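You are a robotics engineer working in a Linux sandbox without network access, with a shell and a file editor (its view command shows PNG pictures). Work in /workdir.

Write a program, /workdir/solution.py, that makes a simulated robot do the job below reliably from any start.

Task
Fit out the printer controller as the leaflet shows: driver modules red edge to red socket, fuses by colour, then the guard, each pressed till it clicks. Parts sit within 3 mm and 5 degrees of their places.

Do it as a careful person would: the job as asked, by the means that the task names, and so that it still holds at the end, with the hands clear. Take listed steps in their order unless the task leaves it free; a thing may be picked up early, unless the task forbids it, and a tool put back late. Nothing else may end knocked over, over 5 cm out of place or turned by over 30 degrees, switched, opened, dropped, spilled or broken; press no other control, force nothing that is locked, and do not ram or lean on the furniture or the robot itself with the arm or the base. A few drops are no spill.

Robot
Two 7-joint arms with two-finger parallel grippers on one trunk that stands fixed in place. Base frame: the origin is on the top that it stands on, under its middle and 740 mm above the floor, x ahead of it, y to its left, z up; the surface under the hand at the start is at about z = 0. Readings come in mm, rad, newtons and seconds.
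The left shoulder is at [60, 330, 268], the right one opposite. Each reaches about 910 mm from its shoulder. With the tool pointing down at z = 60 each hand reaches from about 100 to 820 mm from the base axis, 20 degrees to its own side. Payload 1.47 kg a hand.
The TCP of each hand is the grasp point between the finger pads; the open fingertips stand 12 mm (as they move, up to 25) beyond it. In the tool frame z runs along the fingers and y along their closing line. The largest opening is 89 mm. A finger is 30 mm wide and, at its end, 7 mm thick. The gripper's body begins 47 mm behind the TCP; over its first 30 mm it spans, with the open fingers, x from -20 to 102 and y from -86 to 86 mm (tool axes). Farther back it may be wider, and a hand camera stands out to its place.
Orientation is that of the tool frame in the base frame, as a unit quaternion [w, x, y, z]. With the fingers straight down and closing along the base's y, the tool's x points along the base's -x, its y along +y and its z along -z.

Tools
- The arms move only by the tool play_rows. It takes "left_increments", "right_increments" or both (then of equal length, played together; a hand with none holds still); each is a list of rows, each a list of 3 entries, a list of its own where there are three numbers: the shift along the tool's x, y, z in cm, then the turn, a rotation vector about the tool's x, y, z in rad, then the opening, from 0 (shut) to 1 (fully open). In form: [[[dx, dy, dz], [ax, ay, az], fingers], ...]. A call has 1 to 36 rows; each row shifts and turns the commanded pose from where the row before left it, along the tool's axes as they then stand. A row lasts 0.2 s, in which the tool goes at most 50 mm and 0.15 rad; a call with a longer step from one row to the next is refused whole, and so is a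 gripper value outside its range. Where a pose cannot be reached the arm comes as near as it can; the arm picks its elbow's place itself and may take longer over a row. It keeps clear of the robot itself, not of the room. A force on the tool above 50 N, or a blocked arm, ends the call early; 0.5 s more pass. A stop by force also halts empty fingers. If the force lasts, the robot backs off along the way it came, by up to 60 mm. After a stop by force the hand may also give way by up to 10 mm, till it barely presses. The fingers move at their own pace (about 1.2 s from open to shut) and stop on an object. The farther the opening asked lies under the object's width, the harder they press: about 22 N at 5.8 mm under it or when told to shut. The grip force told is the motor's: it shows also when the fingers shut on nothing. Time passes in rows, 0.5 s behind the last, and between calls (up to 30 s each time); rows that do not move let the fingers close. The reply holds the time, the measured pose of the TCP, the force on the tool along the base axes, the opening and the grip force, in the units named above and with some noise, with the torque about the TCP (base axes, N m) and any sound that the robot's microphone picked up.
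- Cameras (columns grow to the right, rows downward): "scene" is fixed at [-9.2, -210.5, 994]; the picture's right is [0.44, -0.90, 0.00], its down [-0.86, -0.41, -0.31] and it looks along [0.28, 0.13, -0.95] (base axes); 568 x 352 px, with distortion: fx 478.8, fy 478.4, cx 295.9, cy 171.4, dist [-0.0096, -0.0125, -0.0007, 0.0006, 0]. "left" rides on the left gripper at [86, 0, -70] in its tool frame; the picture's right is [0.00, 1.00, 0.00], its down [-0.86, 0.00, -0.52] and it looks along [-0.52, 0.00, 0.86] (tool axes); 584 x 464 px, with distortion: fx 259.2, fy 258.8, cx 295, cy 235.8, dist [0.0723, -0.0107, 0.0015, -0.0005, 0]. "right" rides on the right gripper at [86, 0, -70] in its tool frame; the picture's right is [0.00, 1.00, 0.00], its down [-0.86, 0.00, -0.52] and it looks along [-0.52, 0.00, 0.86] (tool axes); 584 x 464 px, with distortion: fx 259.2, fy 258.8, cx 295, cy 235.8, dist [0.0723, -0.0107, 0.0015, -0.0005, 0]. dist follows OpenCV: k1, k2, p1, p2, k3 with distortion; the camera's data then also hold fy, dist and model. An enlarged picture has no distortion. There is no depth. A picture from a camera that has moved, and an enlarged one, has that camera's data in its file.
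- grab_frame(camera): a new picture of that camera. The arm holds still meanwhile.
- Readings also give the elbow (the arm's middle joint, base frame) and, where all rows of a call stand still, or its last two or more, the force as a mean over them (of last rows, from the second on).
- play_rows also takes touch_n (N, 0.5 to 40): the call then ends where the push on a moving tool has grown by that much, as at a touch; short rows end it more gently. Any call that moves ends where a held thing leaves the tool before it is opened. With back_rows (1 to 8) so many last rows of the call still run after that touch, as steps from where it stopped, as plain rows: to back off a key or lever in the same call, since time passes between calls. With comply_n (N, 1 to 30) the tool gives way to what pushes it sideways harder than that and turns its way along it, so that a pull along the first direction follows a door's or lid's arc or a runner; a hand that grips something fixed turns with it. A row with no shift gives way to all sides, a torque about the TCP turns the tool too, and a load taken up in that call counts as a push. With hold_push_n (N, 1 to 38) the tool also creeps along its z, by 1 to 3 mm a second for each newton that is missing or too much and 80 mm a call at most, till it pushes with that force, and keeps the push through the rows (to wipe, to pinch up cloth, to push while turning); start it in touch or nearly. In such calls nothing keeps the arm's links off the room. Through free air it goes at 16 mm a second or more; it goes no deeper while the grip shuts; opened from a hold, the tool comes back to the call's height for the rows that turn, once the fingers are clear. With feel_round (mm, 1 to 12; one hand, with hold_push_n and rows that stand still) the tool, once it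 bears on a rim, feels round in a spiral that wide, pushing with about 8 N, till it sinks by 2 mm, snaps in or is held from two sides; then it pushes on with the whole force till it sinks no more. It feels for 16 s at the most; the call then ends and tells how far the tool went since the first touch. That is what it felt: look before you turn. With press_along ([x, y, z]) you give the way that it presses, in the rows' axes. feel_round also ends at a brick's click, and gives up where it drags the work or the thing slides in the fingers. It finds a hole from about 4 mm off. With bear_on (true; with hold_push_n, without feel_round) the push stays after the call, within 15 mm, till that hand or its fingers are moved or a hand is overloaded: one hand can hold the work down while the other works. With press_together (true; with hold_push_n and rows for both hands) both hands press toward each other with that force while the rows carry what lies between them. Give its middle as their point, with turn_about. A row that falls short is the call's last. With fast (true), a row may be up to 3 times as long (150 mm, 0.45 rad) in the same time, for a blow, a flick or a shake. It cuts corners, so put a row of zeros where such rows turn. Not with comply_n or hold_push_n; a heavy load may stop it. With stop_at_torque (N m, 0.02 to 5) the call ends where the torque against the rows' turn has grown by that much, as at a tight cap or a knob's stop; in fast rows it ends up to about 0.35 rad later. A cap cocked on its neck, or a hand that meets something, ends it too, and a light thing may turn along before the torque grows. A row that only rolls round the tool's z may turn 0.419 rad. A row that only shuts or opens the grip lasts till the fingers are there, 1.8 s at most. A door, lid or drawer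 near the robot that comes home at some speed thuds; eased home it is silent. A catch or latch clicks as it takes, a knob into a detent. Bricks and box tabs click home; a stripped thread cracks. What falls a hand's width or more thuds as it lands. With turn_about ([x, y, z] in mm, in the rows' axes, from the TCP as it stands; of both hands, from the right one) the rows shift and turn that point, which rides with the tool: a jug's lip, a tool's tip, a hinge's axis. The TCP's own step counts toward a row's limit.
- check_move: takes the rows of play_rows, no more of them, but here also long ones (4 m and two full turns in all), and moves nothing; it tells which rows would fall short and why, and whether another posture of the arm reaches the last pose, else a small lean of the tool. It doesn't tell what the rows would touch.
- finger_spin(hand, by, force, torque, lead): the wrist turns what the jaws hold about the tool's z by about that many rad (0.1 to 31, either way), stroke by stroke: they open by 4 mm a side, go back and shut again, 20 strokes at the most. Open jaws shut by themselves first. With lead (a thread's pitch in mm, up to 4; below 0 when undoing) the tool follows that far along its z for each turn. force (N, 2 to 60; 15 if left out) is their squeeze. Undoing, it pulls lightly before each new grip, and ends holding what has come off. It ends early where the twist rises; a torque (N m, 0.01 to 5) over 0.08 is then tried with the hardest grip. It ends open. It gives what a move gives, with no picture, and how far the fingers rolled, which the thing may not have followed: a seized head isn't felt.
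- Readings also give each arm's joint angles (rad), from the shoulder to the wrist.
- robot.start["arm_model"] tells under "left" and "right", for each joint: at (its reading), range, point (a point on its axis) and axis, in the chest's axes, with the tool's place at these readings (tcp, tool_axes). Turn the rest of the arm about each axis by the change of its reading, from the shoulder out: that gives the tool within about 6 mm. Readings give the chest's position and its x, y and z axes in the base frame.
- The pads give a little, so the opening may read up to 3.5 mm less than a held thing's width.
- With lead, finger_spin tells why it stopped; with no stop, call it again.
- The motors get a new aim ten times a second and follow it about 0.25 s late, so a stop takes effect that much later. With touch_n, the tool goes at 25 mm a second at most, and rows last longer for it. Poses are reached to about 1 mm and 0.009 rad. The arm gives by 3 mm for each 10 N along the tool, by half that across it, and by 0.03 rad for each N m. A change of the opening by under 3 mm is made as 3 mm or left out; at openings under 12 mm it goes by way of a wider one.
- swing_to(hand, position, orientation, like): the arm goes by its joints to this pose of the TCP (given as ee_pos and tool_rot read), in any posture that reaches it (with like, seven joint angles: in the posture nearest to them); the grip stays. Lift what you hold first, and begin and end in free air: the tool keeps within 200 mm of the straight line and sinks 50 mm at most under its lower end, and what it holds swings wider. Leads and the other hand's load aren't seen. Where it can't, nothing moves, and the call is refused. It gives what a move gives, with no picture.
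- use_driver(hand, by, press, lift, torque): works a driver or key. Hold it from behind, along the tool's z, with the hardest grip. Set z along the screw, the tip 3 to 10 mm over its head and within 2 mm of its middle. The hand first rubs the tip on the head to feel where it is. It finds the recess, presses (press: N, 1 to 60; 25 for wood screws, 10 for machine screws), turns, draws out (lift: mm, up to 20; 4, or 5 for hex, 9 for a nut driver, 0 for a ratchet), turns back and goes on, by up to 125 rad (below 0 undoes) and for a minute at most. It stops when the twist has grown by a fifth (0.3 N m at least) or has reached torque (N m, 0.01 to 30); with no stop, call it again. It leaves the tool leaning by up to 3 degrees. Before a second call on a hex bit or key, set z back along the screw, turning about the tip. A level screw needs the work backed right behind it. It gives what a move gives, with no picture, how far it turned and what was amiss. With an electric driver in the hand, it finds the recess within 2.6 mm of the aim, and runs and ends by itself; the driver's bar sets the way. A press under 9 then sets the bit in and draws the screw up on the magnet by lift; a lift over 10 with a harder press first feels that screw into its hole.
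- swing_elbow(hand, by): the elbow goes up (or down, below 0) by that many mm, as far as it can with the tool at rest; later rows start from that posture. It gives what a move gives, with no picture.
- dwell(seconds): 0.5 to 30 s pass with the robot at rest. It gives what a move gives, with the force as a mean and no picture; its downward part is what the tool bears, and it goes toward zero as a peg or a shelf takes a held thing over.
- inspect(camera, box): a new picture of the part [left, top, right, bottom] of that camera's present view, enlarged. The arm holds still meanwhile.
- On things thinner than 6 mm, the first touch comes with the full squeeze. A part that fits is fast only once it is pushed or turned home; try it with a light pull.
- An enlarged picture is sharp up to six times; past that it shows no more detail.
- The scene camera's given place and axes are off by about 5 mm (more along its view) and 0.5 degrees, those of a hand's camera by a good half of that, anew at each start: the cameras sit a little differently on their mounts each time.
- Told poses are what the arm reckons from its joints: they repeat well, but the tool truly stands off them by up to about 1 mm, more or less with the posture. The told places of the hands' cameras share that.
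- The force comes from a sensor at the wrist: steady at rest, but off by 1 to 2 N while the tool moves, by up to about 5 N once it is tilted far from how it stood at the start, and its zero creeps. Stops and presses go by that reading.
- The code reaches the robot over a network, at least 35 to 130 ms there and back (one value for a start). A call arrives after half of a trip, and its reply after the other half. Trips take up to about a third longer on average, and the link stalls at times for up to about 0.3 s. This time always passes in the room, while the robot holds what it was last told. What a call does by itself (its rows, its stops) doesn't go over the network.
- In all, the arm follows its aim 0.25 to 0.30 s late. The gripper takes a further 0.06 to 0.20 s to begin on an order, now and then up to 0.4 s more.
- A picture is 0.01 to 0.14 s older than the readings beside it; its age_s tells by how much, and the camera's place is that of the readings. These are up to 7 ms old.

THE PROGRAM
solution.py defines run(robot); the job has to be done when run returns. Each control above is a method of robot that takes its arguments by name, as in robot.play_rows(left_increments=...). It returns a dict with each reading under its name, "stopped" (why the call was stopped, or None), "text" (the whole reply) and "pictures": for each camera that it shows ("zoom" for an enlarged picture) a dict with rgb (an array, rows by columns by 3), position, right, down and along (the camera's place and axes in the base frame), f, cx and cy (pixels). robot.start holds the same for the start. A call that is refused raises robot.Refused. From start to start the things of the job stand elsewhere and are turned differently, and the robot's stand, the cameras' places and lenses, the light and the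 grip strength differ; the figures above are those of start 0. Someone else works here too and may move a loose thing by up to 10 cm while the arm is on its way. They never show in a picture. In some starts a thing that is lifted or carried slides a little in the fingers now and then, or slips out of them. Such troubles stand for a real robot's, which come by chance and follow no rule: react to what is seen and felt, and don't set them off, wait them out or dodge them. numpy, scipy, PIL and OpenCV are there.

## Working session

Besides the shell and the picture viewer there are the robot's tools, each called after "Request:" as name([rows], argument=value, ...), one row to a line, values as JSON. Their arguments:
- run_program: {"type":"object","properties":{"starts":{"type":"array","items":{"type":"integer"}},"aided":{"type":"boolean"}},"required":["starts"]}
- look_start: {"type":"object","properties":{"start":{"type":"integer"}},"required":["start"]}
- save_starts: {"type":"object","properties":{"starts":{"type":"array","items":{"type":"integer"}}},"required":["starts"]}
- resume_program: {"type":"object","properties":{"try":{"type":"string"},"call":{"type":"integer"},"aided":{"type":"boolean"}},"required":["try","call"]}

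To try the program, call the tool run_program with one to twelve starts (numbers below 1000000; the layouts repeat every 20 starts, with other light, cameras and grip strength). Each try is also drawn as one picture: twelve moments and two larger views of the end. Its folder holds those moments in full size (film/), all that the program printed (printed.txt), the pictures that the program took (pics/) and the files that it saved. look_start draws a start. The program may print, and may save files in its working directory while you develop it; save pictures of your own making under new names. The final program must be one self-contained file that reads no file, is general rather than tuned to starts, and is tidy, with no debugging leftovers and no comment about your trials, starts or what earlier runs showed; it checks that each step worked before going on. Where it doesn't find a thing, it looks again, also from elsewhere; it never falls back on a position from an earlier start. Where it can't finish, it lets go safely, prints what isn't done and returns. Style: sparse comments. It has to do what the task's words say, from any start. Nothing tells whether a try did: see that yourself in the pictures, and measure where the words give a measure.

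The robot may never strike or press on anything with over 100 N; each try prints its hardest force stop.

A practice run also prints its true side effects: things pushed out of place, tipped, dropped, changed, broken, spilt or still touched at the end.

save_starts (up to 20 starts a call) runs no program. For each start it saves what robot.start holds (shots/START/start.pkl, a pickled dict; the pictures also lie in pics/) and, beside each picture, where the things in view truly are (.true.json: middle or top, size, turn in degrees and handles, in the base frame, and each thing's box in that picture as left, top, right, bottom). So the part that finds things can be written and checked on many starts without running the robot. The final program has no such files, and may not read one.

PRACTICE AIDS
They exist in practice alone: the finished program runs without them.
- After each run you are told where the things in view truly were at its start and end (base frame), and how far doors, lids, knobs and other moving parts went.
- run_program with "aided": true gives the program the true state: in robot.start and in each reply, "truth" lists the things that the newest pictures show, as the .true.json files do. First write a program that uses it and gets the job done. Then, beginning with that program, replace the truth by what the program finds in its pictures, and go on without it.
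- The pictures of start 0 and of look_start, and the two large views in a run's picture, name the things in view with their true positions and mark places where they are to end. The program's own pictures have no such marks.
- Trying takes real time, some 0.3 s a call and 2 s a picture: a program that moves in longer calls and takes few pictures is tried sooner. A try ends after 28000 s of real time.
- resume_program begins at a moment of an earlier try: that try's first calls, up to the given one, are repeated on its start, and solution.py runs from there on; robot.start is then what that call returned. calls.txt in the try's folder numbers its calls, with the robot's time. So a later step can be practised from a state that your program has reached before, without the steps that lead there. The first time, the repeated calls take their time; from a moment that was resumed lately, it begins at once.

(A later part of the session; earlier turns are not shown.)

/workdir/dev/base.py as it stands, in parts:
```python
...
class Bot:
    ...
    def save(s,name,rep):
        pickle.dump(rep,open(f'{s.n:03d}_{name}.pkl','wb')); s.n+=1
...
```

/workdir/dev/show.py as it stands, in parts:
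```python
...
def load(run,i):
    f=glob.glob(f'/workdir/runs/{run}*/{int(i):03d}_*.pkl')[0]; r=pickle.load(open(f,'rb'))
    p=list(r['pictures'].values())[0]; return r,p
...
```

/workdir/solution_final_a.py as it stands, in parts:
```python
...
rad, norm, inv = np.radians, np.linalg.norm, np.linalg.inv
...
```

Request:
run_program(starts=[300,301,302,303,304,305,306,307,308,309,310,311])

```text
start 300: the program ran to its end; ended at 1340 s after 803 calls; force stops 0; side effects: none; picture: runs/049_start300/film.png
truly, at the start (base frame, mm): printer controller middle [304.0, -179.0, 40.0], turned -81.0 degrees; blue driver module middle [270.0, 28.0, 16.0], turned -145.0 degrees; blue driver module middle [219.0, -19.0, 16.0], turned -37.0 degrees; blue driver module middle [305.0, -15.0, 22.0], turned -90.0 degrees; gold driver module middle [233.0, 91.0, 11.0], turned 90.0 degrees; red blade fuse middle [315.0, 7.0, 11.0], turned 146.0 degrees; blue blade fuse middle [345.0, 45.0, 20.0], turned -90.0 degrees; board guard middle [275.0, -443.0, 20.0], turned -51.0 degrees; controller leaflet middle [499.0, -207.0, 133.0], turned -92.0 degrees; module board middle [290.0, 15.0, 10.0], turned -90.0 degrees; guard board middle [310.0, -415.0, 5.0], turned -87.0 degrees
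truly, at the end (base frame, mm): printer controller middle [304.0, -179.0, 40.0], turned -81.0 degrees; blue driver module middle [323.0, -160.0, 53.0], turned -81.0 degrees; blue driver module middle [328.0, -191.0, 53.0], turned -81.0 degrees; blue driver module middle [318.0, -128.0, 53.0], turned -81.0 degrees; gold driver module middle [333.0, -223.0, 53.0], turned -81.0 degrees; red blade fuse middle [272.0, -131.0, 51.0], turned -81.0 degrees; blue blade fuse middle [278.0, -167.0, 51.0], turned -81.0 degrees; board guard middle [304.0, -179.0, 83.0], turned 99.0 degrees; guard board middle [310.0, -415.0, 5.0], turned -87.0 degrees
trying again: the left arm was stopped: stopped in row 7 (left hand): the held thing left the tool; the commanded pose is now the measured one
All parts and the guard are home.

start 301: the program ran to its end; ended at 1829 s after 1072 calls; force stops 0; side effects: none; picture: runs/049_start301/film.png
truly, at the start (base frame, mm): printer controller middle [227.0, -151.0, 40.0], turned 3.0 degrees; blue driver module middle [255.0, 95.0, 22.0], turned -90.0 degrees; blue driver module middle [220.0, -13.0, 12.0], turned -49.0 degrees; blue driver module middle [255.0, 35.0, 22.0], turned -90.0 degrees; gold driver module middle [212.0, 59.0, 16.0], turned 162.0 degrees; red blade fuse middle [328.0, 41.0, 2.0], turned -7.0 degrees; blue blade fuse middle [299.0, 142.0, 2.0], turned 97.0 degrees; board guard middle [221.0, -416.0, 20.0], turned 81.0 degrees; controller leaflet middle [473.0, -85.0, 133.0], turned -85.0 degrees; module board middle [240.0, 65.0, 10.0], turned -90.0 degrees; guard board middle [240.0, -395.0, 5.0], turned -70.0 degrees
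truly, at the end (base frame, mm): printer controller middle [227.0, -151.0, 40.0], turned 3.0 degrees; blue driver module middle [210.0, -129.0, 53.0], turned 3.0 degrees; blue driver module middle [242.0, -128.0, 54.0], turned 3.0 degrees; blue driver module middle [178.0, -131.0, 53.0], turned 3.0 degrees; gold driver module middle [274.0, -126.0, 53.0], turned 3.0 degrees; red blade fuse middle [177.0, -177.0, 51.0], turned -176.0 degrees; blue blade fuse middle [213.0, -175.0, 51.0], turned 3.0 degrees; board guard middle [227.0, -151.0, 83.0], turned 3.0 degrees; guard board middle [240.0, -395.0, 5.0], turned -70.0 degrees
trying again: the left arm was stopped: stopped in row 17 (left hand): the held thing left the tool; the commanded pose is now the measured one
trying again: the blue fuse is not in its seat
trying again: the blue fuse cannot be gripped where it lies
trying again: the right arm was stopped: out of reach
All parts and the guard are home.

start 302: the program ran to its end; ended at 1662 s after 919 calls; force stops 0; side effects: none; picture: runs/049_start302/film.png
truly, at the start (base frame, mm): printer controller middle [277.0, -72.0, 40.0], turned 168.0 degrees; blue driver module middle [332.0, 180.0, 16.0], turned -10.0 degrees; blue driver module middle [268.0, 53.0, 16.0], turned 11.0 degrees; blue driver module middle [309.0, 53.0, 16.0], turned 138.0 degrees; gold driver module middle [177.0, 153.0, 7.0], turned -179.0 degrees; red blade fuse middle [355.0, 37.0, 2.0], turned -69.0 degrees; blue blade fuse middle [345.0, 145.0, 20.0], turned -90.0 degrees; board guard middle [248.0, -365.0, 20.0], turned -71.0 degrees; controller leaflet middle [518.0, -217.0, 133.0], turned -89.0 degrees; module board middle [290.0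, 115.0, 10.0], turned -90.0 degrees; guard board middle [288.0, -304.0, 5.0], turned -87.0 degrees
truly, at the end (base frame, mm): printer controller middle [277.0, -72.0, 40.0], turned 168.0 degrees; blue driver module middle [320.0, -104.0, 53.0], turned 168.0 degrees; blue driver module middle [288.0, -97.0, 53.0], turned 167.0 degrees; blue driver module middle [257.0, -90.0, 53.0], turned 168.0 degrees; gold driver module middle [226.0, -83.0, 53.0], turned 168.0 degrees; red blade fuse middle [333.0, -60.0, 51.0], turned -13.0 degrees; blue blade fuse middle [298.0, -52.0, 51.0], turned -13.0 degrees; board guard middle [277.0, -72.0, 83.0], turned -12.0 degrees
trying again: the left arm was stopped: stopped in row 7 (left hand): the held thing left the tool; the commanded pose is now the measured one
All parts and the guard are home.

start 303: the program ran to its end; ended at 1876 s after 1094 calls; force stops 0; side effects: none; picture: runs/049_start303/film.png
truly, at the start (base frame, mm): printer controller middle [306.0, -183.0, 40.0], turned 76.0 degrees; blue driver module middle [305.0, 54.0, 22.0], turned -85.0 degrees; blue driver module middle [231.0, -30.0, 16.0], turned 139.0 degrees; blue driver module middle [334.0, -34.0, 16.0], turned 76.0 degrees; gold driver module middle [248.0, 73.0, 16.0], turned -136.0 degrees; red blade fuse middle [351.0, -2.0, 20.0], turned -85.0 degrees; blue blade fuse middle [344.0, 89.0, 11.0], turned 65.0 degrees; board guard middle [288.0, -453.0, 20.0], turned 106.0 degrees; controller leaflet middle [516.0, -227.0, 133.0], turned -87.0 degrees; module board middle [293.0, 23.0, 10.0], turned -85.0 degrees; guard board middle [309.0, -424.0, 5.0], turned -99.0 degrees
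truly, at the end (base frame, mm): printer controller middle [306.0, -184.0, 40.0], turned 75.0 degrees; blue driver module middle [272.0, -224.0, 54.0], turned 76.0 degrees; blue driver module middle [281.0, -193.0, 53.0], turned 75.0 degrees; blue driver module middle [289.0, -162.0, 53.0], turned 75.0 degrees; gold driver module middle [297.0, -132.0, 53.0], turned 75.0 degrees; red blade fuse middle [316.0, -240.0, 51.0], turned -105.0 degrees; blue blade fuse middle [325.0, -205.0, 51.0], turned -105.0 degrees; board guard middle [306.0, -184.0, 83.0], turned -105.0 degrees; guard board middle [309.0, -424.0, 5.0], turned -99.0 degrees
trying again: the red fuse does not lie in the fingers as it should
trying again: the red fuse does not click home
trying again: the fingers met something on their way to the blue fuse
trying again: the part is not where it was set down
All parts and the guard are home.

start 304: the program ran to its end; ended at 1621 s after 927 calls; force stops 0; side effects: none; picture: runs/049_start304/film.png
truly, at the start (base frame, mm): printer controller middle [258.0, -156.0, 40.0], turned -175.0 degrees; blue driver module middle [329.0, 73.0, 16.0], turned -178.0 degrees; blue driver module middle [227.0, -12.0, 16.0], turned -172.0 degrees; blue driver module middle [282.0, 29.0, 16.0], turned 112.0 degrees; gold driver module middle [232.0, 80.0, 16.0], turned 110.0 degrees; red blade fuse middle [370.0, -24.0, 2.0], turned 64.0 degrees; blue blade fuse middle [387.0, 28.0, 2.0], turned 4.0 degrees; board guard middle [250.0, -460.0, 20.0], turned 111.0 degrees; controller leaflet middle [487.0, -264.0, 133.0], turned -91.0 degrees; module board middle [282.0, 38.0, 10.0], turned -106.0 degrees; guard board middle [289.0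, -407.0, 5.0], turned -95.0 degrees
truly, at the end (base frame, mm): printer controller middle [257.0, -155.0, 40.0], turned -176.0 degrees; blue driver module middle [243.0, -179.0, 53.0], turned -176.0 degrees; blue driver module middle [275.0, -176.0, 53.0], turned -175.0 degrees; blue driver module middle [307.0, -174.0, 53.0], turned -176.0 degrees; gold driver module middle [211.0, -181.0, 53.0], turned -175.0 degrees; red blade fuse middle [307.0, -127.0, 51.0], turned -176.0 degrees; blue blade fuse middle [271.0, -130.0, 51.0], turned 4.0 degrees; board guard middle [257.0, -155.0, 83.0], turned -176.0 degrees; guard board middle [289.0, -407.0, 5.0], turned -95.0 degrees
trying again: the fuse does not go into the stand
All parts and the guard are home.

start 305: the program ran to its end; ended at 1403 s after 784 calls; force stops 0; side effects: none; picture: runs/049_start305/film.png
truly, at the start (base frame, mm): printer controller middle [219.0, -141.0, 40.0], turned -116.0 degrees; blue driver module middle [243.0, 66.0, 16.0], turned -164.0 degrees; blue driver module middle [205.0, 52.0, 22.0], turned -93.0 degrees; blue driver module middle [262.0, 29.0, 16.0], turned 24.0 degrees; gold driver module middle [209.0, 112.0, 22.0], turned -93.0 degrees; red blade fuse middle [295.0, 47.0, 20.0], turned -93.0 degrees; blue blade fuse middle [315.0, 118.0, 11.0], turned 5.0 degrees; board guard middle [263.0, -475.0, 20.0], turned 165.0 degrees; controller leaflet middle [448.0, -146.0, 133.0], turned -88.0 degrees; module board middle [242.0, 80.0, 10.0], turned -93.0 degrees; guard board middle [245.0, -381.0, 5.0], turned -91.0 degrees
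truly, at the end (base frame, mm): printer controller middle [217.0, -143.0, 40.0], turned -116.0 degrees; blue driver module middle [244.0, -138.0, 53.0], turned -117.0 degrees; blue driver module middle [258.0, -109.0, 53.0], turned -116.0 degrees; blue driver module middle [230.0, -167.0, 53.0], turned -116.0 degrees; gold driver module middle [216.0, -195.0, 53.0], turned -116.0 degrees; red blade fuse middle [219.0, -85.0, 51.0], turned -116.0 degrees; blue blade fuse middle [203.0, -118.0, 51.0], turned 63.0 degrees; board guard middle [217.0, -143.0, 83.0], turned -116.0 degrees; guard board middle [245.0, -381.0, 5.0], turned -91.0 degrees
trying again: the board is no longer where it was
All parts and the guard are home.

start 306: the program ran to its end; ended at 2129 s after 1190 calls; force stops 0; side effects: none; picture: runs/049_start306/film.png
truly, at the start (base frame, mm): printer controller middle [219.0, -211.0, 40.0], turned -89.0 degrees; blue driver module middle [235.0, 32.0, 16.0], turned 110.0 degrees; blue driver module middle [178.0, -34.0, 16.0], turned -149.0 degrees; blue driver module middle [282.0, -33.0, 16.0], turned -35.0 degrees; gold driver module middle [170.0, 4.0, 16.0], turned -92.0 degrees; red blade fuse middle [311.0, -67.0, 2.0], turned -5.0 degrees; blue blade fuse middle [334.0, 21.0, 2.0], turned -32.0 degrees; board guard middle [257.0, -510.0, 20.0], turned -11.0 degrees; controller leaflet middle [440.0, -208.0, 133.0], turned -92.0 degrees; guard board middle [244.0, -429.0, 5.0], turned -90.0 degrees; module board middle [240.0, 15.0, 10.0], turned -90.0 degrees
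truly, at the end (base frame, mm): printer controller middle [219.0, -211.0, 40.0], turned -89.0 degrees; blue driver module middle [242.0, -226.0, 53.0], turned -89.0 degrees; blue driver module middle [241.0, -162.0, 53.0], turned -89.0 degrees; blue driver module middle [241.0, -194.0, 53.0], turned -89.0 degrees; gold driver module middle [242.0, -258.0, 53.0], turned -89.0 degrees; red blade fuse middle [195.0, -159.0, 51.0], turned 91.0 degrees; blue blade fuse middle [195.0, -195.0, 51.0], turned 91.0 degrees; board guard middle [219.0, -211.0, 83.0], turned 91.0 degrees; guard board middle [244.0, -429.0, 5.0], turned -90.0 degrees
trying again: the left arm was stopped: stopped in row 16 (left hand): the held thing left the tool; the commanded pose is now the measured one
trying again: the left arm was stopped: stopped in row 8 (left hand): the held thing left the tool; the commanded pose is now the measured one
trying again: the left arm was stopped: stopped in row 7 (left hand): the held thing left the tool; the commanded pose is now the measured one
trying again: the fuse does not go into the stand
All parts and the guard are home.

start 307: the program ran to its end; ended at 1588 s after 889 calls; force stops 0; side effects: none; picture: runs/049_start307/film.png
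truly, at the start (base frame, mm): printer controller middle [226.0, -179.0, 40.0], turned -102.0 degrees; blue driver module middle [228.0, 58.0, 16.0], turned -64.0 degrees; blue driver module middle [166.0, 40.0, 16.0], turned 149.0 degrees; blue driver module middle [242.0, 5.0, 22.0], turned -109.0 degrees; gold driver module middle [163.0, 104.0, 10.0], turned 168.0 degrees; red blade fuse middle [302.0, -26.0, 8.0], turned 15.0 degrees; blue blade fuse middle [316.0, 69.0, 11.0], turned -109.0 degrees; board guard middle [221.0, -489.0, 20.0], turned -148.0 degrees; controller leaflet middle [462.0, -247.0, 133.0], turned -92.0 degrees; module board middle [237.0, 38.0, 10.0], turned -109.0 degrees; guard board middle [243.0, -434.0, 5.0], turned -94.0 degrees
truly, at the end (base frame, mm): printer controller middle [226.0, -179.0, 40.0], turned -102.0 degrees; blue driver module middle [244.0, -199.0, 53.0], turned -102.0 degrees; blue driver module middle [251.0, -168.0, 53.0], turned -102.0 degrees; blue driver module middle [257.0, -136.0, 53.0], turned -102.0 degrees; gold driver module middle [237.0, -230.0, 54.0], turned -102.0 degrees; red blade fuse middle [213.0, -123.0, 51.0], turned -102.0 degrees; blue blade fuse middle [206.0, -158.0, 51.0], turned -102.0 degrees; board guard middle [226.0, -179.0, 83.0], turned -102.0 degrees; guard board middle [243.0, -434.0, 5.0], turned -94.0 degrees
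All parts and the guard are home.

start 308: the program ran to its end; ended at 2259 s after 1269 calls; force stops 0; side effects: none; picture: runs/049_start308/film.png
truly, at the start (base frame, mm): printer controller middle [292.0, -255.0, 40.0], turned -92.0 degrees; blue driver module middle [317.0, 15.0, 16.0], turned 107.0 degrees; blue driver module middle [252.0, -141.0, 7.0], turned -92.0 degrees; blue driver module middle [278.0, -76.0, 16.0], turned 32.0 degrees; gold driver module middle [244.0, 66.0, 7.0], turned 119.0 degrees; red blade fuse middle [392.0, -56.0, 2.0], turned 96.0 degrees; blue blade fuse middle [345.0, -26.0, 11.0], turned 0.0 degrees; board guard middle [246.0, -576.0, 20.0], turned 151.0 degrees; guard board middle [310.0, -514.0, 5.0], turned -89.0 degrees; controller leaflet middle [519.0, -153.0, 133.0], turned -92.0 degrees; module board middle [290.0, -35.0, 10.0], turned -90.0 degrees
truly, at the end (base frame, mm): printer controller middle [292.0, -255.0, 40.0], turned -92.0 degrees; blue driver module middle [316.0, -208.0, 53.0], turned -92.0 degrees; blue driver module middle [315.0, -240.0, 53.0], turned -92.0 degrees; blue driver module middle [313.0, -272.0, 53.0], turned -92.0 degrees; gold driver module middle [312.0, -304.0, 53.0], turned -92.0 degrees; red blade fuse middle [270.0, -202.0, 51.0], turned -92.0 degrees; blue blade fuse middle [269.0, -238.0, 51.0], turned -92.0 degrees; board guard middle [292.0, -255.0, 83.0], turned -92.0 degrees; guard board middle [310.0, -514.0, 5.0], turned -89.0 degrees
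trying again: the left arm was stopped: stopped in row 11 (left hand): the held thing left the tool; the commanded pose is now the measured one
trying again: the blue module is no longer where it was
trying again: the left arm was stopped: stopped in row 27 (left hand): the held thing left the tool; the commanded pose is now the measured one
trying again: the left arm was stopped: stopped in row 7 (left hand): the held thing left the tool; the commanded pose is now the measured one
trying again: the left arm was stopped: stopped in row 10 (left hand): the held thing left the tool; the commanded pose is now the measured one
trying again: the left arm was stopped: stopped in row 35 (left hand): the held thing left the tool; the commanded pose is now the measured one
All parts and the guard are home.

start 309: the program ran to its end; ended at 1158 s after 680 calls; force stops 0; side effects: none; picture: runs/049_start309/film.png
truly, at the start (base frame, mm): printer controller middle [305.0, -81.0, 40.0], turned -95.0 degrees; blue driver module middle [308.0, 147.0, 22.0], turned -91.0 degrees; blue driver module middle [190.0, 88.0, 10.0], turned 173.0 degrees; blue driver module middle [288.0, 68.0, 16.0], turned -175.0 degrees; gold driver module middle [242.0, 121.0, 16.0], turned -134.0 degrees; red blade fuse middle [347.0, 86.0, 20.0], turned -91.0 degrees; blue blade fuse middle [365.0, 178.0, 11.0], turned 83.0 degrees; board guard middle [260.0, -329.0, 20.0], turned -115.0 degrees; controller leaflet middle [514.0, -84.0, 133.0], turned -92.0 degrees; module board middle [293.0, 117.0, 10.0], turned -91.0 degrees; guard board middle [251.0, -352.0, 5.0], turned -111.0 degrees
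truly, at the end (base frame, mm): printer controller middle [304.0, -81.0, 40.0], turned -95.0 degrees; blue driver module middle [331.0, -36.0, 53.0], turned -96.0 degrees; blue driver module middle [328.0, -68.0, 53.0], turned -96.0 degrees; blue driver module middle [325.0, -99.0, 53.0], turned -95.0 degrees; gold driver module middle [322.0, -131.0, 53.0], turned -95.0 degrees; red blade fuse middle [285.0, -27.0, 51.0], turned -96.0 degrees; blue blade fuse middle [282.0, -62.0, 51.0], turned 85.0 degrees; board guard middle [304.0, -81.0, 83.0], turned -95.0 degrees
All parts and the guard are home.

start 310: the program ran to its end; ended at 1734 s after 1019 calls; force stops 0; side effects: none; picture: runs/049_start310/film.png
truly, at the start (base frame, mm): printer controller middle [203.0, -172.0, 40.0], turned 166.0 degrees; blue driver module middle [246.0, 68.0, 16.0], turned 102.0 degrees; blue driver module middle [151.0, -36.0, 12.0], turned -177.0 degrees; blue driver module middle [258.0, -67.0, 7.0], turned 101.0 degrees; gold driver module middle [153.0, 90.0, 7.0], turned -45.0 degrees; red blade fuse middle [336.0, -54.0, 2.0], turned -113.0 degrees; blue blade fuse middle [337.0, 2.0, 2.0], turned -122.0 degrees; board guard middle [197.0, -478.0, 20.0], turned -134.0 degrees; controller leaflet middle [471.0, -169.0, 133.0], turned -85.0 degrees; module board middle [240.0, 15.0, 10.0], turned -90.0 degrees; guard board middle [222.0, -387.0, 5.0], turned -71.0 degrees
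truly, at the end (base frame, mm): printer controller middle [202.0, -172.0, 40.0], turned 166.0 degrees; blue driver module middle [244.0, -205.0, 53.0], turned 166.0 degrees; blue driver module middle [213.0, -197.0, 53.0], turned 166.0 degrees; blue driver module middle [182.0, -190.0, 53.0], turned 166.0 degrees; gold driver module middle [150.0, -182.0, 53.0], turned 166.0 degrees; red blade fuse middle [259.0, -161.0, 51.0], turned -14.0 degrees; blue blade fuse middle [224.0, -153.0, 51.0], turned 166.0 degrees; board guard middle [202.0, -172.0, 83.0], turned 166.0 degrees; guard board middle [222.0, -387.0, 5.0], turned -71.0 degrees
trying again: the fuse does not go into the stand
trying again: the fingers did not close squarely on the blue fuse
All parts and the guard are home.

start 311: the program ran to its end; ended at 1530 s after 864 calls; force stops 0; side effects: none; picture: runs/049_start311/film.png
truly, at the start (base frame, mm): printer controller middle [242.0, -250.0, 40.0], turned -82.0 degrees; blue driver module middle [289.0, 45.0, 12.0], turned 80.0 degrees; blue driver module middle [192.0, -120.0, 12.0], turned -92.0 degrees; blue driver module middle [262.0, -82.0, 16.0], turned -177.0 degrees; gold driver module middle [201.0, -28.0, 16.0], turned 178.0 degrees; red blade fuse middle [299.0, -96.0, 11.0], turned 167.0 degrees; blue blade fuse middle [329.0, -14.0, 2.0], turned -26.0 degrees; board guard middle [214.0, -466.0, 20.0], turned -31.0 degrees; controller leaflet middle [469.0, -318.0, 133.0], turned -97.0 degrees; module board middle [240.0, -35.0, 10.0], turned -90.0 degrees; guard board middle [218.0, -494.0, 5.0], turned -115.0 degrees
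truly, at the end (base frame, mm): printer controller middle [242.0, -249.0, 40.0], turned -82.0 degrees; blue driver module middle [261.0, -230.0, 53.0], turned -82.0 degrees; blue driver module middle [257.0, -199.0, 53.0], turned -82.0 degrees; blue driver module middle [266.0, -262.0, 53.0], turned -82.0 degrees; gold driver module middle [270.0, -294.0, 53.0], turned -82.0 degrees; red blade fuse middle [210.0, -201.0, 51.0], turned 98.0 degrees; blue blade fuse middle [216.0, -237.0, 51.0], turned -83.0 degrees; board guard middle [242.0, -249.0, 83.0], turned 98.0 degrees; guard board middle [218.0, -494.0, 5.0], turned -115.0 degrees
All parts and the guard are home.
```

```bash
cd /workdir; ls runs/049_start300 runs/049_start300/film; cat runs/049_start300/printed.txt; tail -5 runs/049_start300/calls.txt
```

```text
runs/049_start300:
calls.txt
film
film.png
pics
printed.txt
solution.py

runs/049_start300/film:
00_0s.png
01_49s.png
02_93s.png
03_159s.png
04_223s.png
05_314s.png
06_441s.png
07_611s.png
08_798s.png
09_994s.png
10_1163s.png
11_1340s.png
trying again: the left arm was stopped: stopped in row 7 (left hand): the held thing left the tool; the commanded pose is now the measured one
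All parts and the guard are home.
799 1335.9 s swing_to
800 1336.9 s swing_to
801 1337.8 s swing_to
802 1338.8 s swing_to
803 1339.6 s swing_to
```

View /workdir/runs/049_start308/film.png

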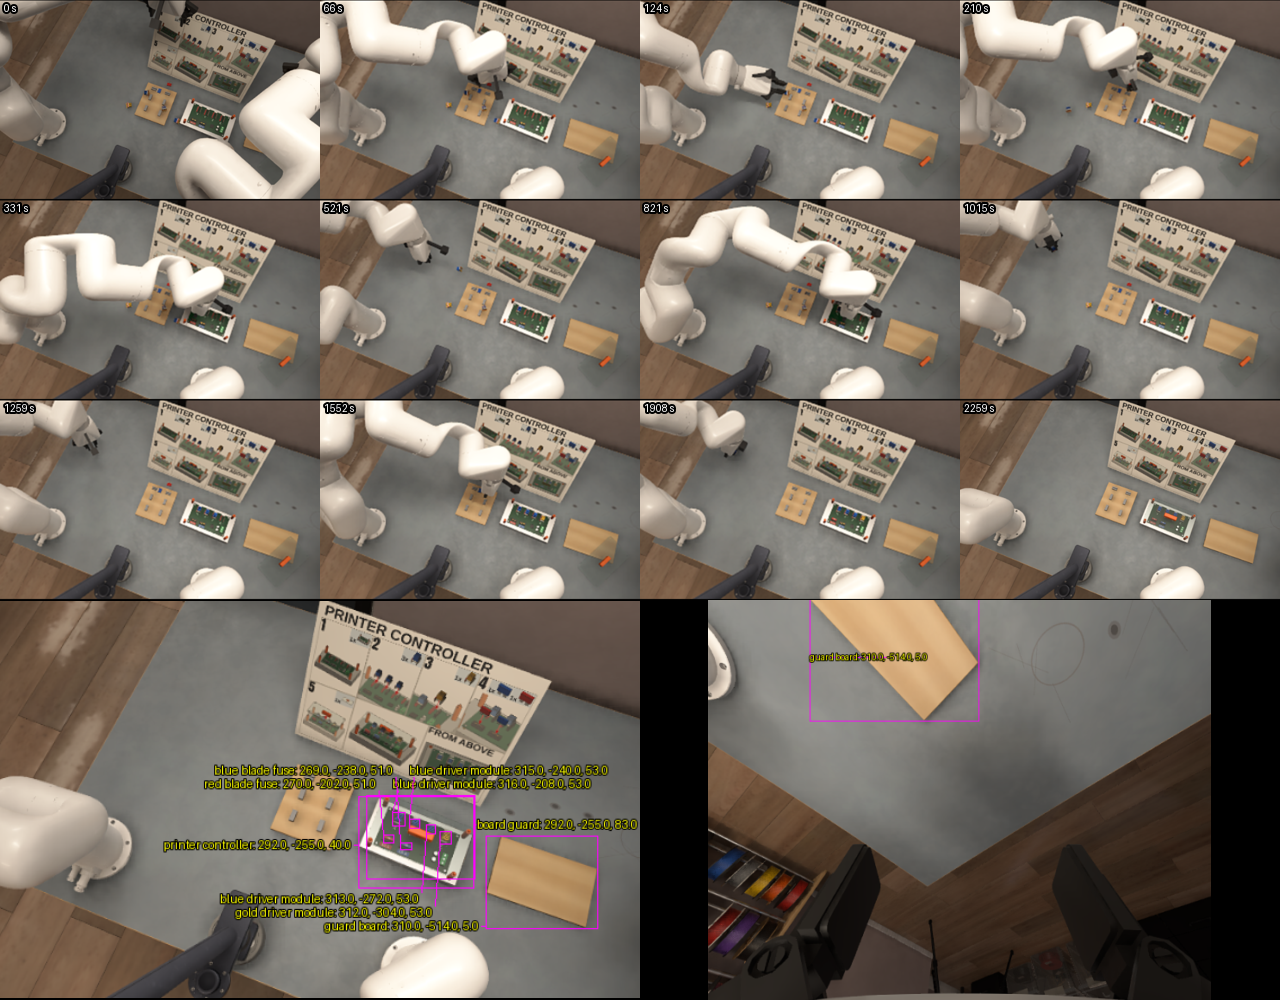

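```bash
cd /workdir/dev; cat > t_end.py <<'EOF'
import numpy as np, sys
# controller, 3 blue, gold, red fuse, blue fuse, guard: x y z turn
D = {
300: "304 -179 40 -81;323 -160 53 -81;328 -191 53 -81;318 -128 53 -81;333 -223 53 -81;272 -131 51 -81;278 -167 51 -81;304 -179 83 99",
301: "227 -151 40 3;210 -129 53 3;242 -128 54 3;178 -131 53 3;274 -126 53 3;177 -177 51 -176;213 -175 51 3;227 -151 83 3",
302: "277 -72 40 168;320 -104 53 168;288 -97 53 167;257 -90 53 168;226 -83 53 168;333 -60 51 -13;298 -52 51 -13;277 -72 83 -12",
303: "306 -184 40 75;272 -224 54 76;281 -193 53 75;289 -162 53 75;297 -132 53 75;316 -240 51 -105;325 -205 51 -105;306 -184 83 -105",
304: "257 -155 40 -176;243 -179 53 -176;275 -176 53 -175;307 -174 53 -176;211 -181 53 -175;307 -127 51 -176;271 -130 51 4;257 -155 83 -176",
305: "217 -143 40 -116;244 -138 53 -117;258 -109 53 -116;230 -167 53 -116;216 -195 53 -116;219 -85 51 -116;203 -118 51 63;217 -143 83 -116",
306: "219 -211 40 -89;242 -226 53 -89;241 -162 53 -89;241 -194 53 -89;242 -258 53 -89;195 -159 51 91;195 -195 51 91;219 -211 83 91",
307: "226 -179 40 -102;244 -199 53 -102;251 -168 53 -102;257 -136 53 -102;237 -230 54 -102;213 -123 51 -102;206 -158 51 -102;226 -179 83 -102",
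308: "292 -255 40 -92;316 -208 53 -92;315 -240 53 -92;313 -272 53 -92;312 -304 53 -92;270 -202 51 -92;269 -238 51 -92;292 -255 83 -92",
309: "304 -81 40 -95;331 -36 53 -96;328 -68 53 -96;325 -99 53 -95;322 -131 53 -95;285 -27 51 -96;282 -62 51 85;304 -81 83 -95",
310: "202 -172 40 166;244 -205 53 166;213 -197 53 166;182 -190 53 166;150 -182 53 166;259 -161 51 -14;224 -153 51 166;202 -172 83 166",
311: "242 -249 40 -82;261 -230 53 -82;257 -199 53 -82;266 -262 53 -82;270 -294 53 -82;210 -201 51 98;216 -237 51 -83;242 -249 83 98",
}
seats = np.array([(-48,22,53.3),(-16,22,53.3),(16,22,53.3),(48,22,53.3),(-52,-24,51),(-16,-24,51),(0,0,83)])
def check(D):
    for k, s in D.items():
        a = np.array([list(map(float, p.split())) for p in s.split(';')])
        c, t = a[0], np.radians(a[0,3])
        R = np.array([[np.cos(t), -np.sin(t)], [np.sin(t), np.cos(t)]])
        loc = np.c_[(a[1:,:2]-c[:2])@R, a[1:,2], a[1:,3]-c[3]]
        loc[:3] = loc[:3][np.argsort(loc[:3,0])]
        off = np.linalg.norm(loc[:,:3]-seats,axis=1)
        per = np.array([360]*4+[180]*3)
        tu = (loc[:,3]+per/2)%per-per/2
        print(k, 'max off %.1f mm'%off.max(), 'max turn %.0f'%np.abs(tu).max(), 'OK' if off.max()<3 and np.abs(tu).max()<5 else 'BAD')
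if __name__ == "__main__":
    check(D)
EOF
python t_end.py; ls ../start0/pics; ls ../runs/049_start300/pics | wc -l; ls ../runs/049_start300/pics | tail -5
```

```text
300 max off 0.5 mm max turn 0 OK
301 max off 1.1 mm max turn 1 OK
302 max off 0.9 mm max turn 1 OK
303 max off 1.0 mm max turn 1 OK
304 max off 1.1 mm max turn 1 OK
305 max off 1.1 mm max turn 1 OK
306 max off 1.1 mm max turn 0 OK
307 max off 1.0 mm max turn 0 OK
308 max off 0.6 mm max turn 0 OK
309 max off 1.3 mm max turn 1 OK
310 max off 1.0 mm max turn 0 OK
311 max off 1.0 mm max turn 1 OK
000_left.json
000_left.png
000_right.json
000_right.png
000_scene.json
000_scene.png
310
823_zoom.png
850_zoom.json
850_zoom.png
853_zoom.json
853_zoom.png
```

```bash
cd /workdir; ls runs/049_start300/pics/*.png | tail -12; ls v | grep -i leaf; cat dev/pics.py; ls runs/004_start0 | head -30
```

```text
runs/049_start300/pics/799_zoom.png
runs/049_start300/pics/807_zoom.png
runs/049_start300/pics/808_zoom.png
runs/049_start300/pics/809_zoom.png
runs/049_start300/pics/813_zoom.png
runs/049_start300/pics/814_zoom.png
runs/049_start300/pics/815_zoom.png
runs/049_start300/pics/821_zoom.png
runs/049_start300/pics/822_zoom.png
runs/049_start300/pics/823_zoom.png
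runs/049_start300/pics/850_zoom.png
runs/049_start300/pics/853_zoom.png
import sys
from show import *
ims=[];lab=[]
for a in sys.argv[3:]:
    run,ids=a.split(':')
    for i in ids.split(','): ims.append(load(run,i)[1]['rgb']); lab.append(f'{run} {i}')
grid(ims,'/workdir/v/a.png',int(sys.argv[1]),float(sys.argv[2]),lab)
000_ctl.pkl
001_ctlz.pkl
002_ctlz.pkl
003_ctlz.pkl
004_ctlz.pkl
005_ctl.pkl
006_ctlz.pkl
007_ctlz.pkl
008_ctlz.pkl
009_ctlz.pkl
010_ctl.pkl
011_ctlz.pkl
012_ctlz.pkl
013_ctlz.pkl
014_ctlz.pkl
015_ctl.pkl
016_ctlz.pkl
017_ctlz.pkl
018_ctlz.pkl
019_ctlz.pkl
020_ctl.pkl
021_ctlz.pkl
022_ctlz.pkl
023_ctlz.pkl
024_ctlz.pkl
025_part.pkl
026_part.pkl
027_part.pkl
028_part.pkl
029_part.pkl
```

```bash
cd /workdir; ls runs/005_start21 | head -30; python - <<'EOF'
import pickle, glob, numpy as np
from PIL import Image
f = sorted(glob.glob('runs/005_start21/*leaf*.pkl'))[0]
r = pickle.load(open(f,'rb'))
p = r['pictures']
leaf = Image.fromarray(list(p.values())[0]['rgb'].astype(np.uint8))
a = Image.open('runs/049_start300/pics/853_zoom.png').convert('RGB'); b = Image.open('runs/049_start300/pics/850_zoom.png').convert('RGB')
print(leaf.size, a.size)
leaf = leaf.resize((int(leaf.width*1.6), int(leaf.height*1.6)), Image.LANCZOS)
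W = max(leaf.width, a.width+b.width); im = Image.new('RGB', (W, leaf.height+a.height))
im.paste(leaf,(0,0)); im.paste(a,(0,leaf.height)); im.paste(b,(a.width,leaf.height)); im.save('v/final_cmp.png'); print(im.size)
EOF
```

```text
000_rfull.pkl
001_lfull.pkl
002_sur.pkl
003_sur.pkl
004_scene.pkl
005_guard.pkl
006_handle.pkl
007_ctl.pkl
008_leaf.pkl
009_ctl.pkl
010_part.pkl
011_part.pkl
012_part.pkl
013_part.pkl
014_part.pkl
015_part.pkl
016_part.pkl
017_part.pkl
018_part.pkl
019_part.pkl
020_part.pkl
021_part.pkl
calls.txt
film
film.png
pics
printed.txt
solution.py
start.pkl
(584, 462) (584, 462)
(1168, 1201)
```

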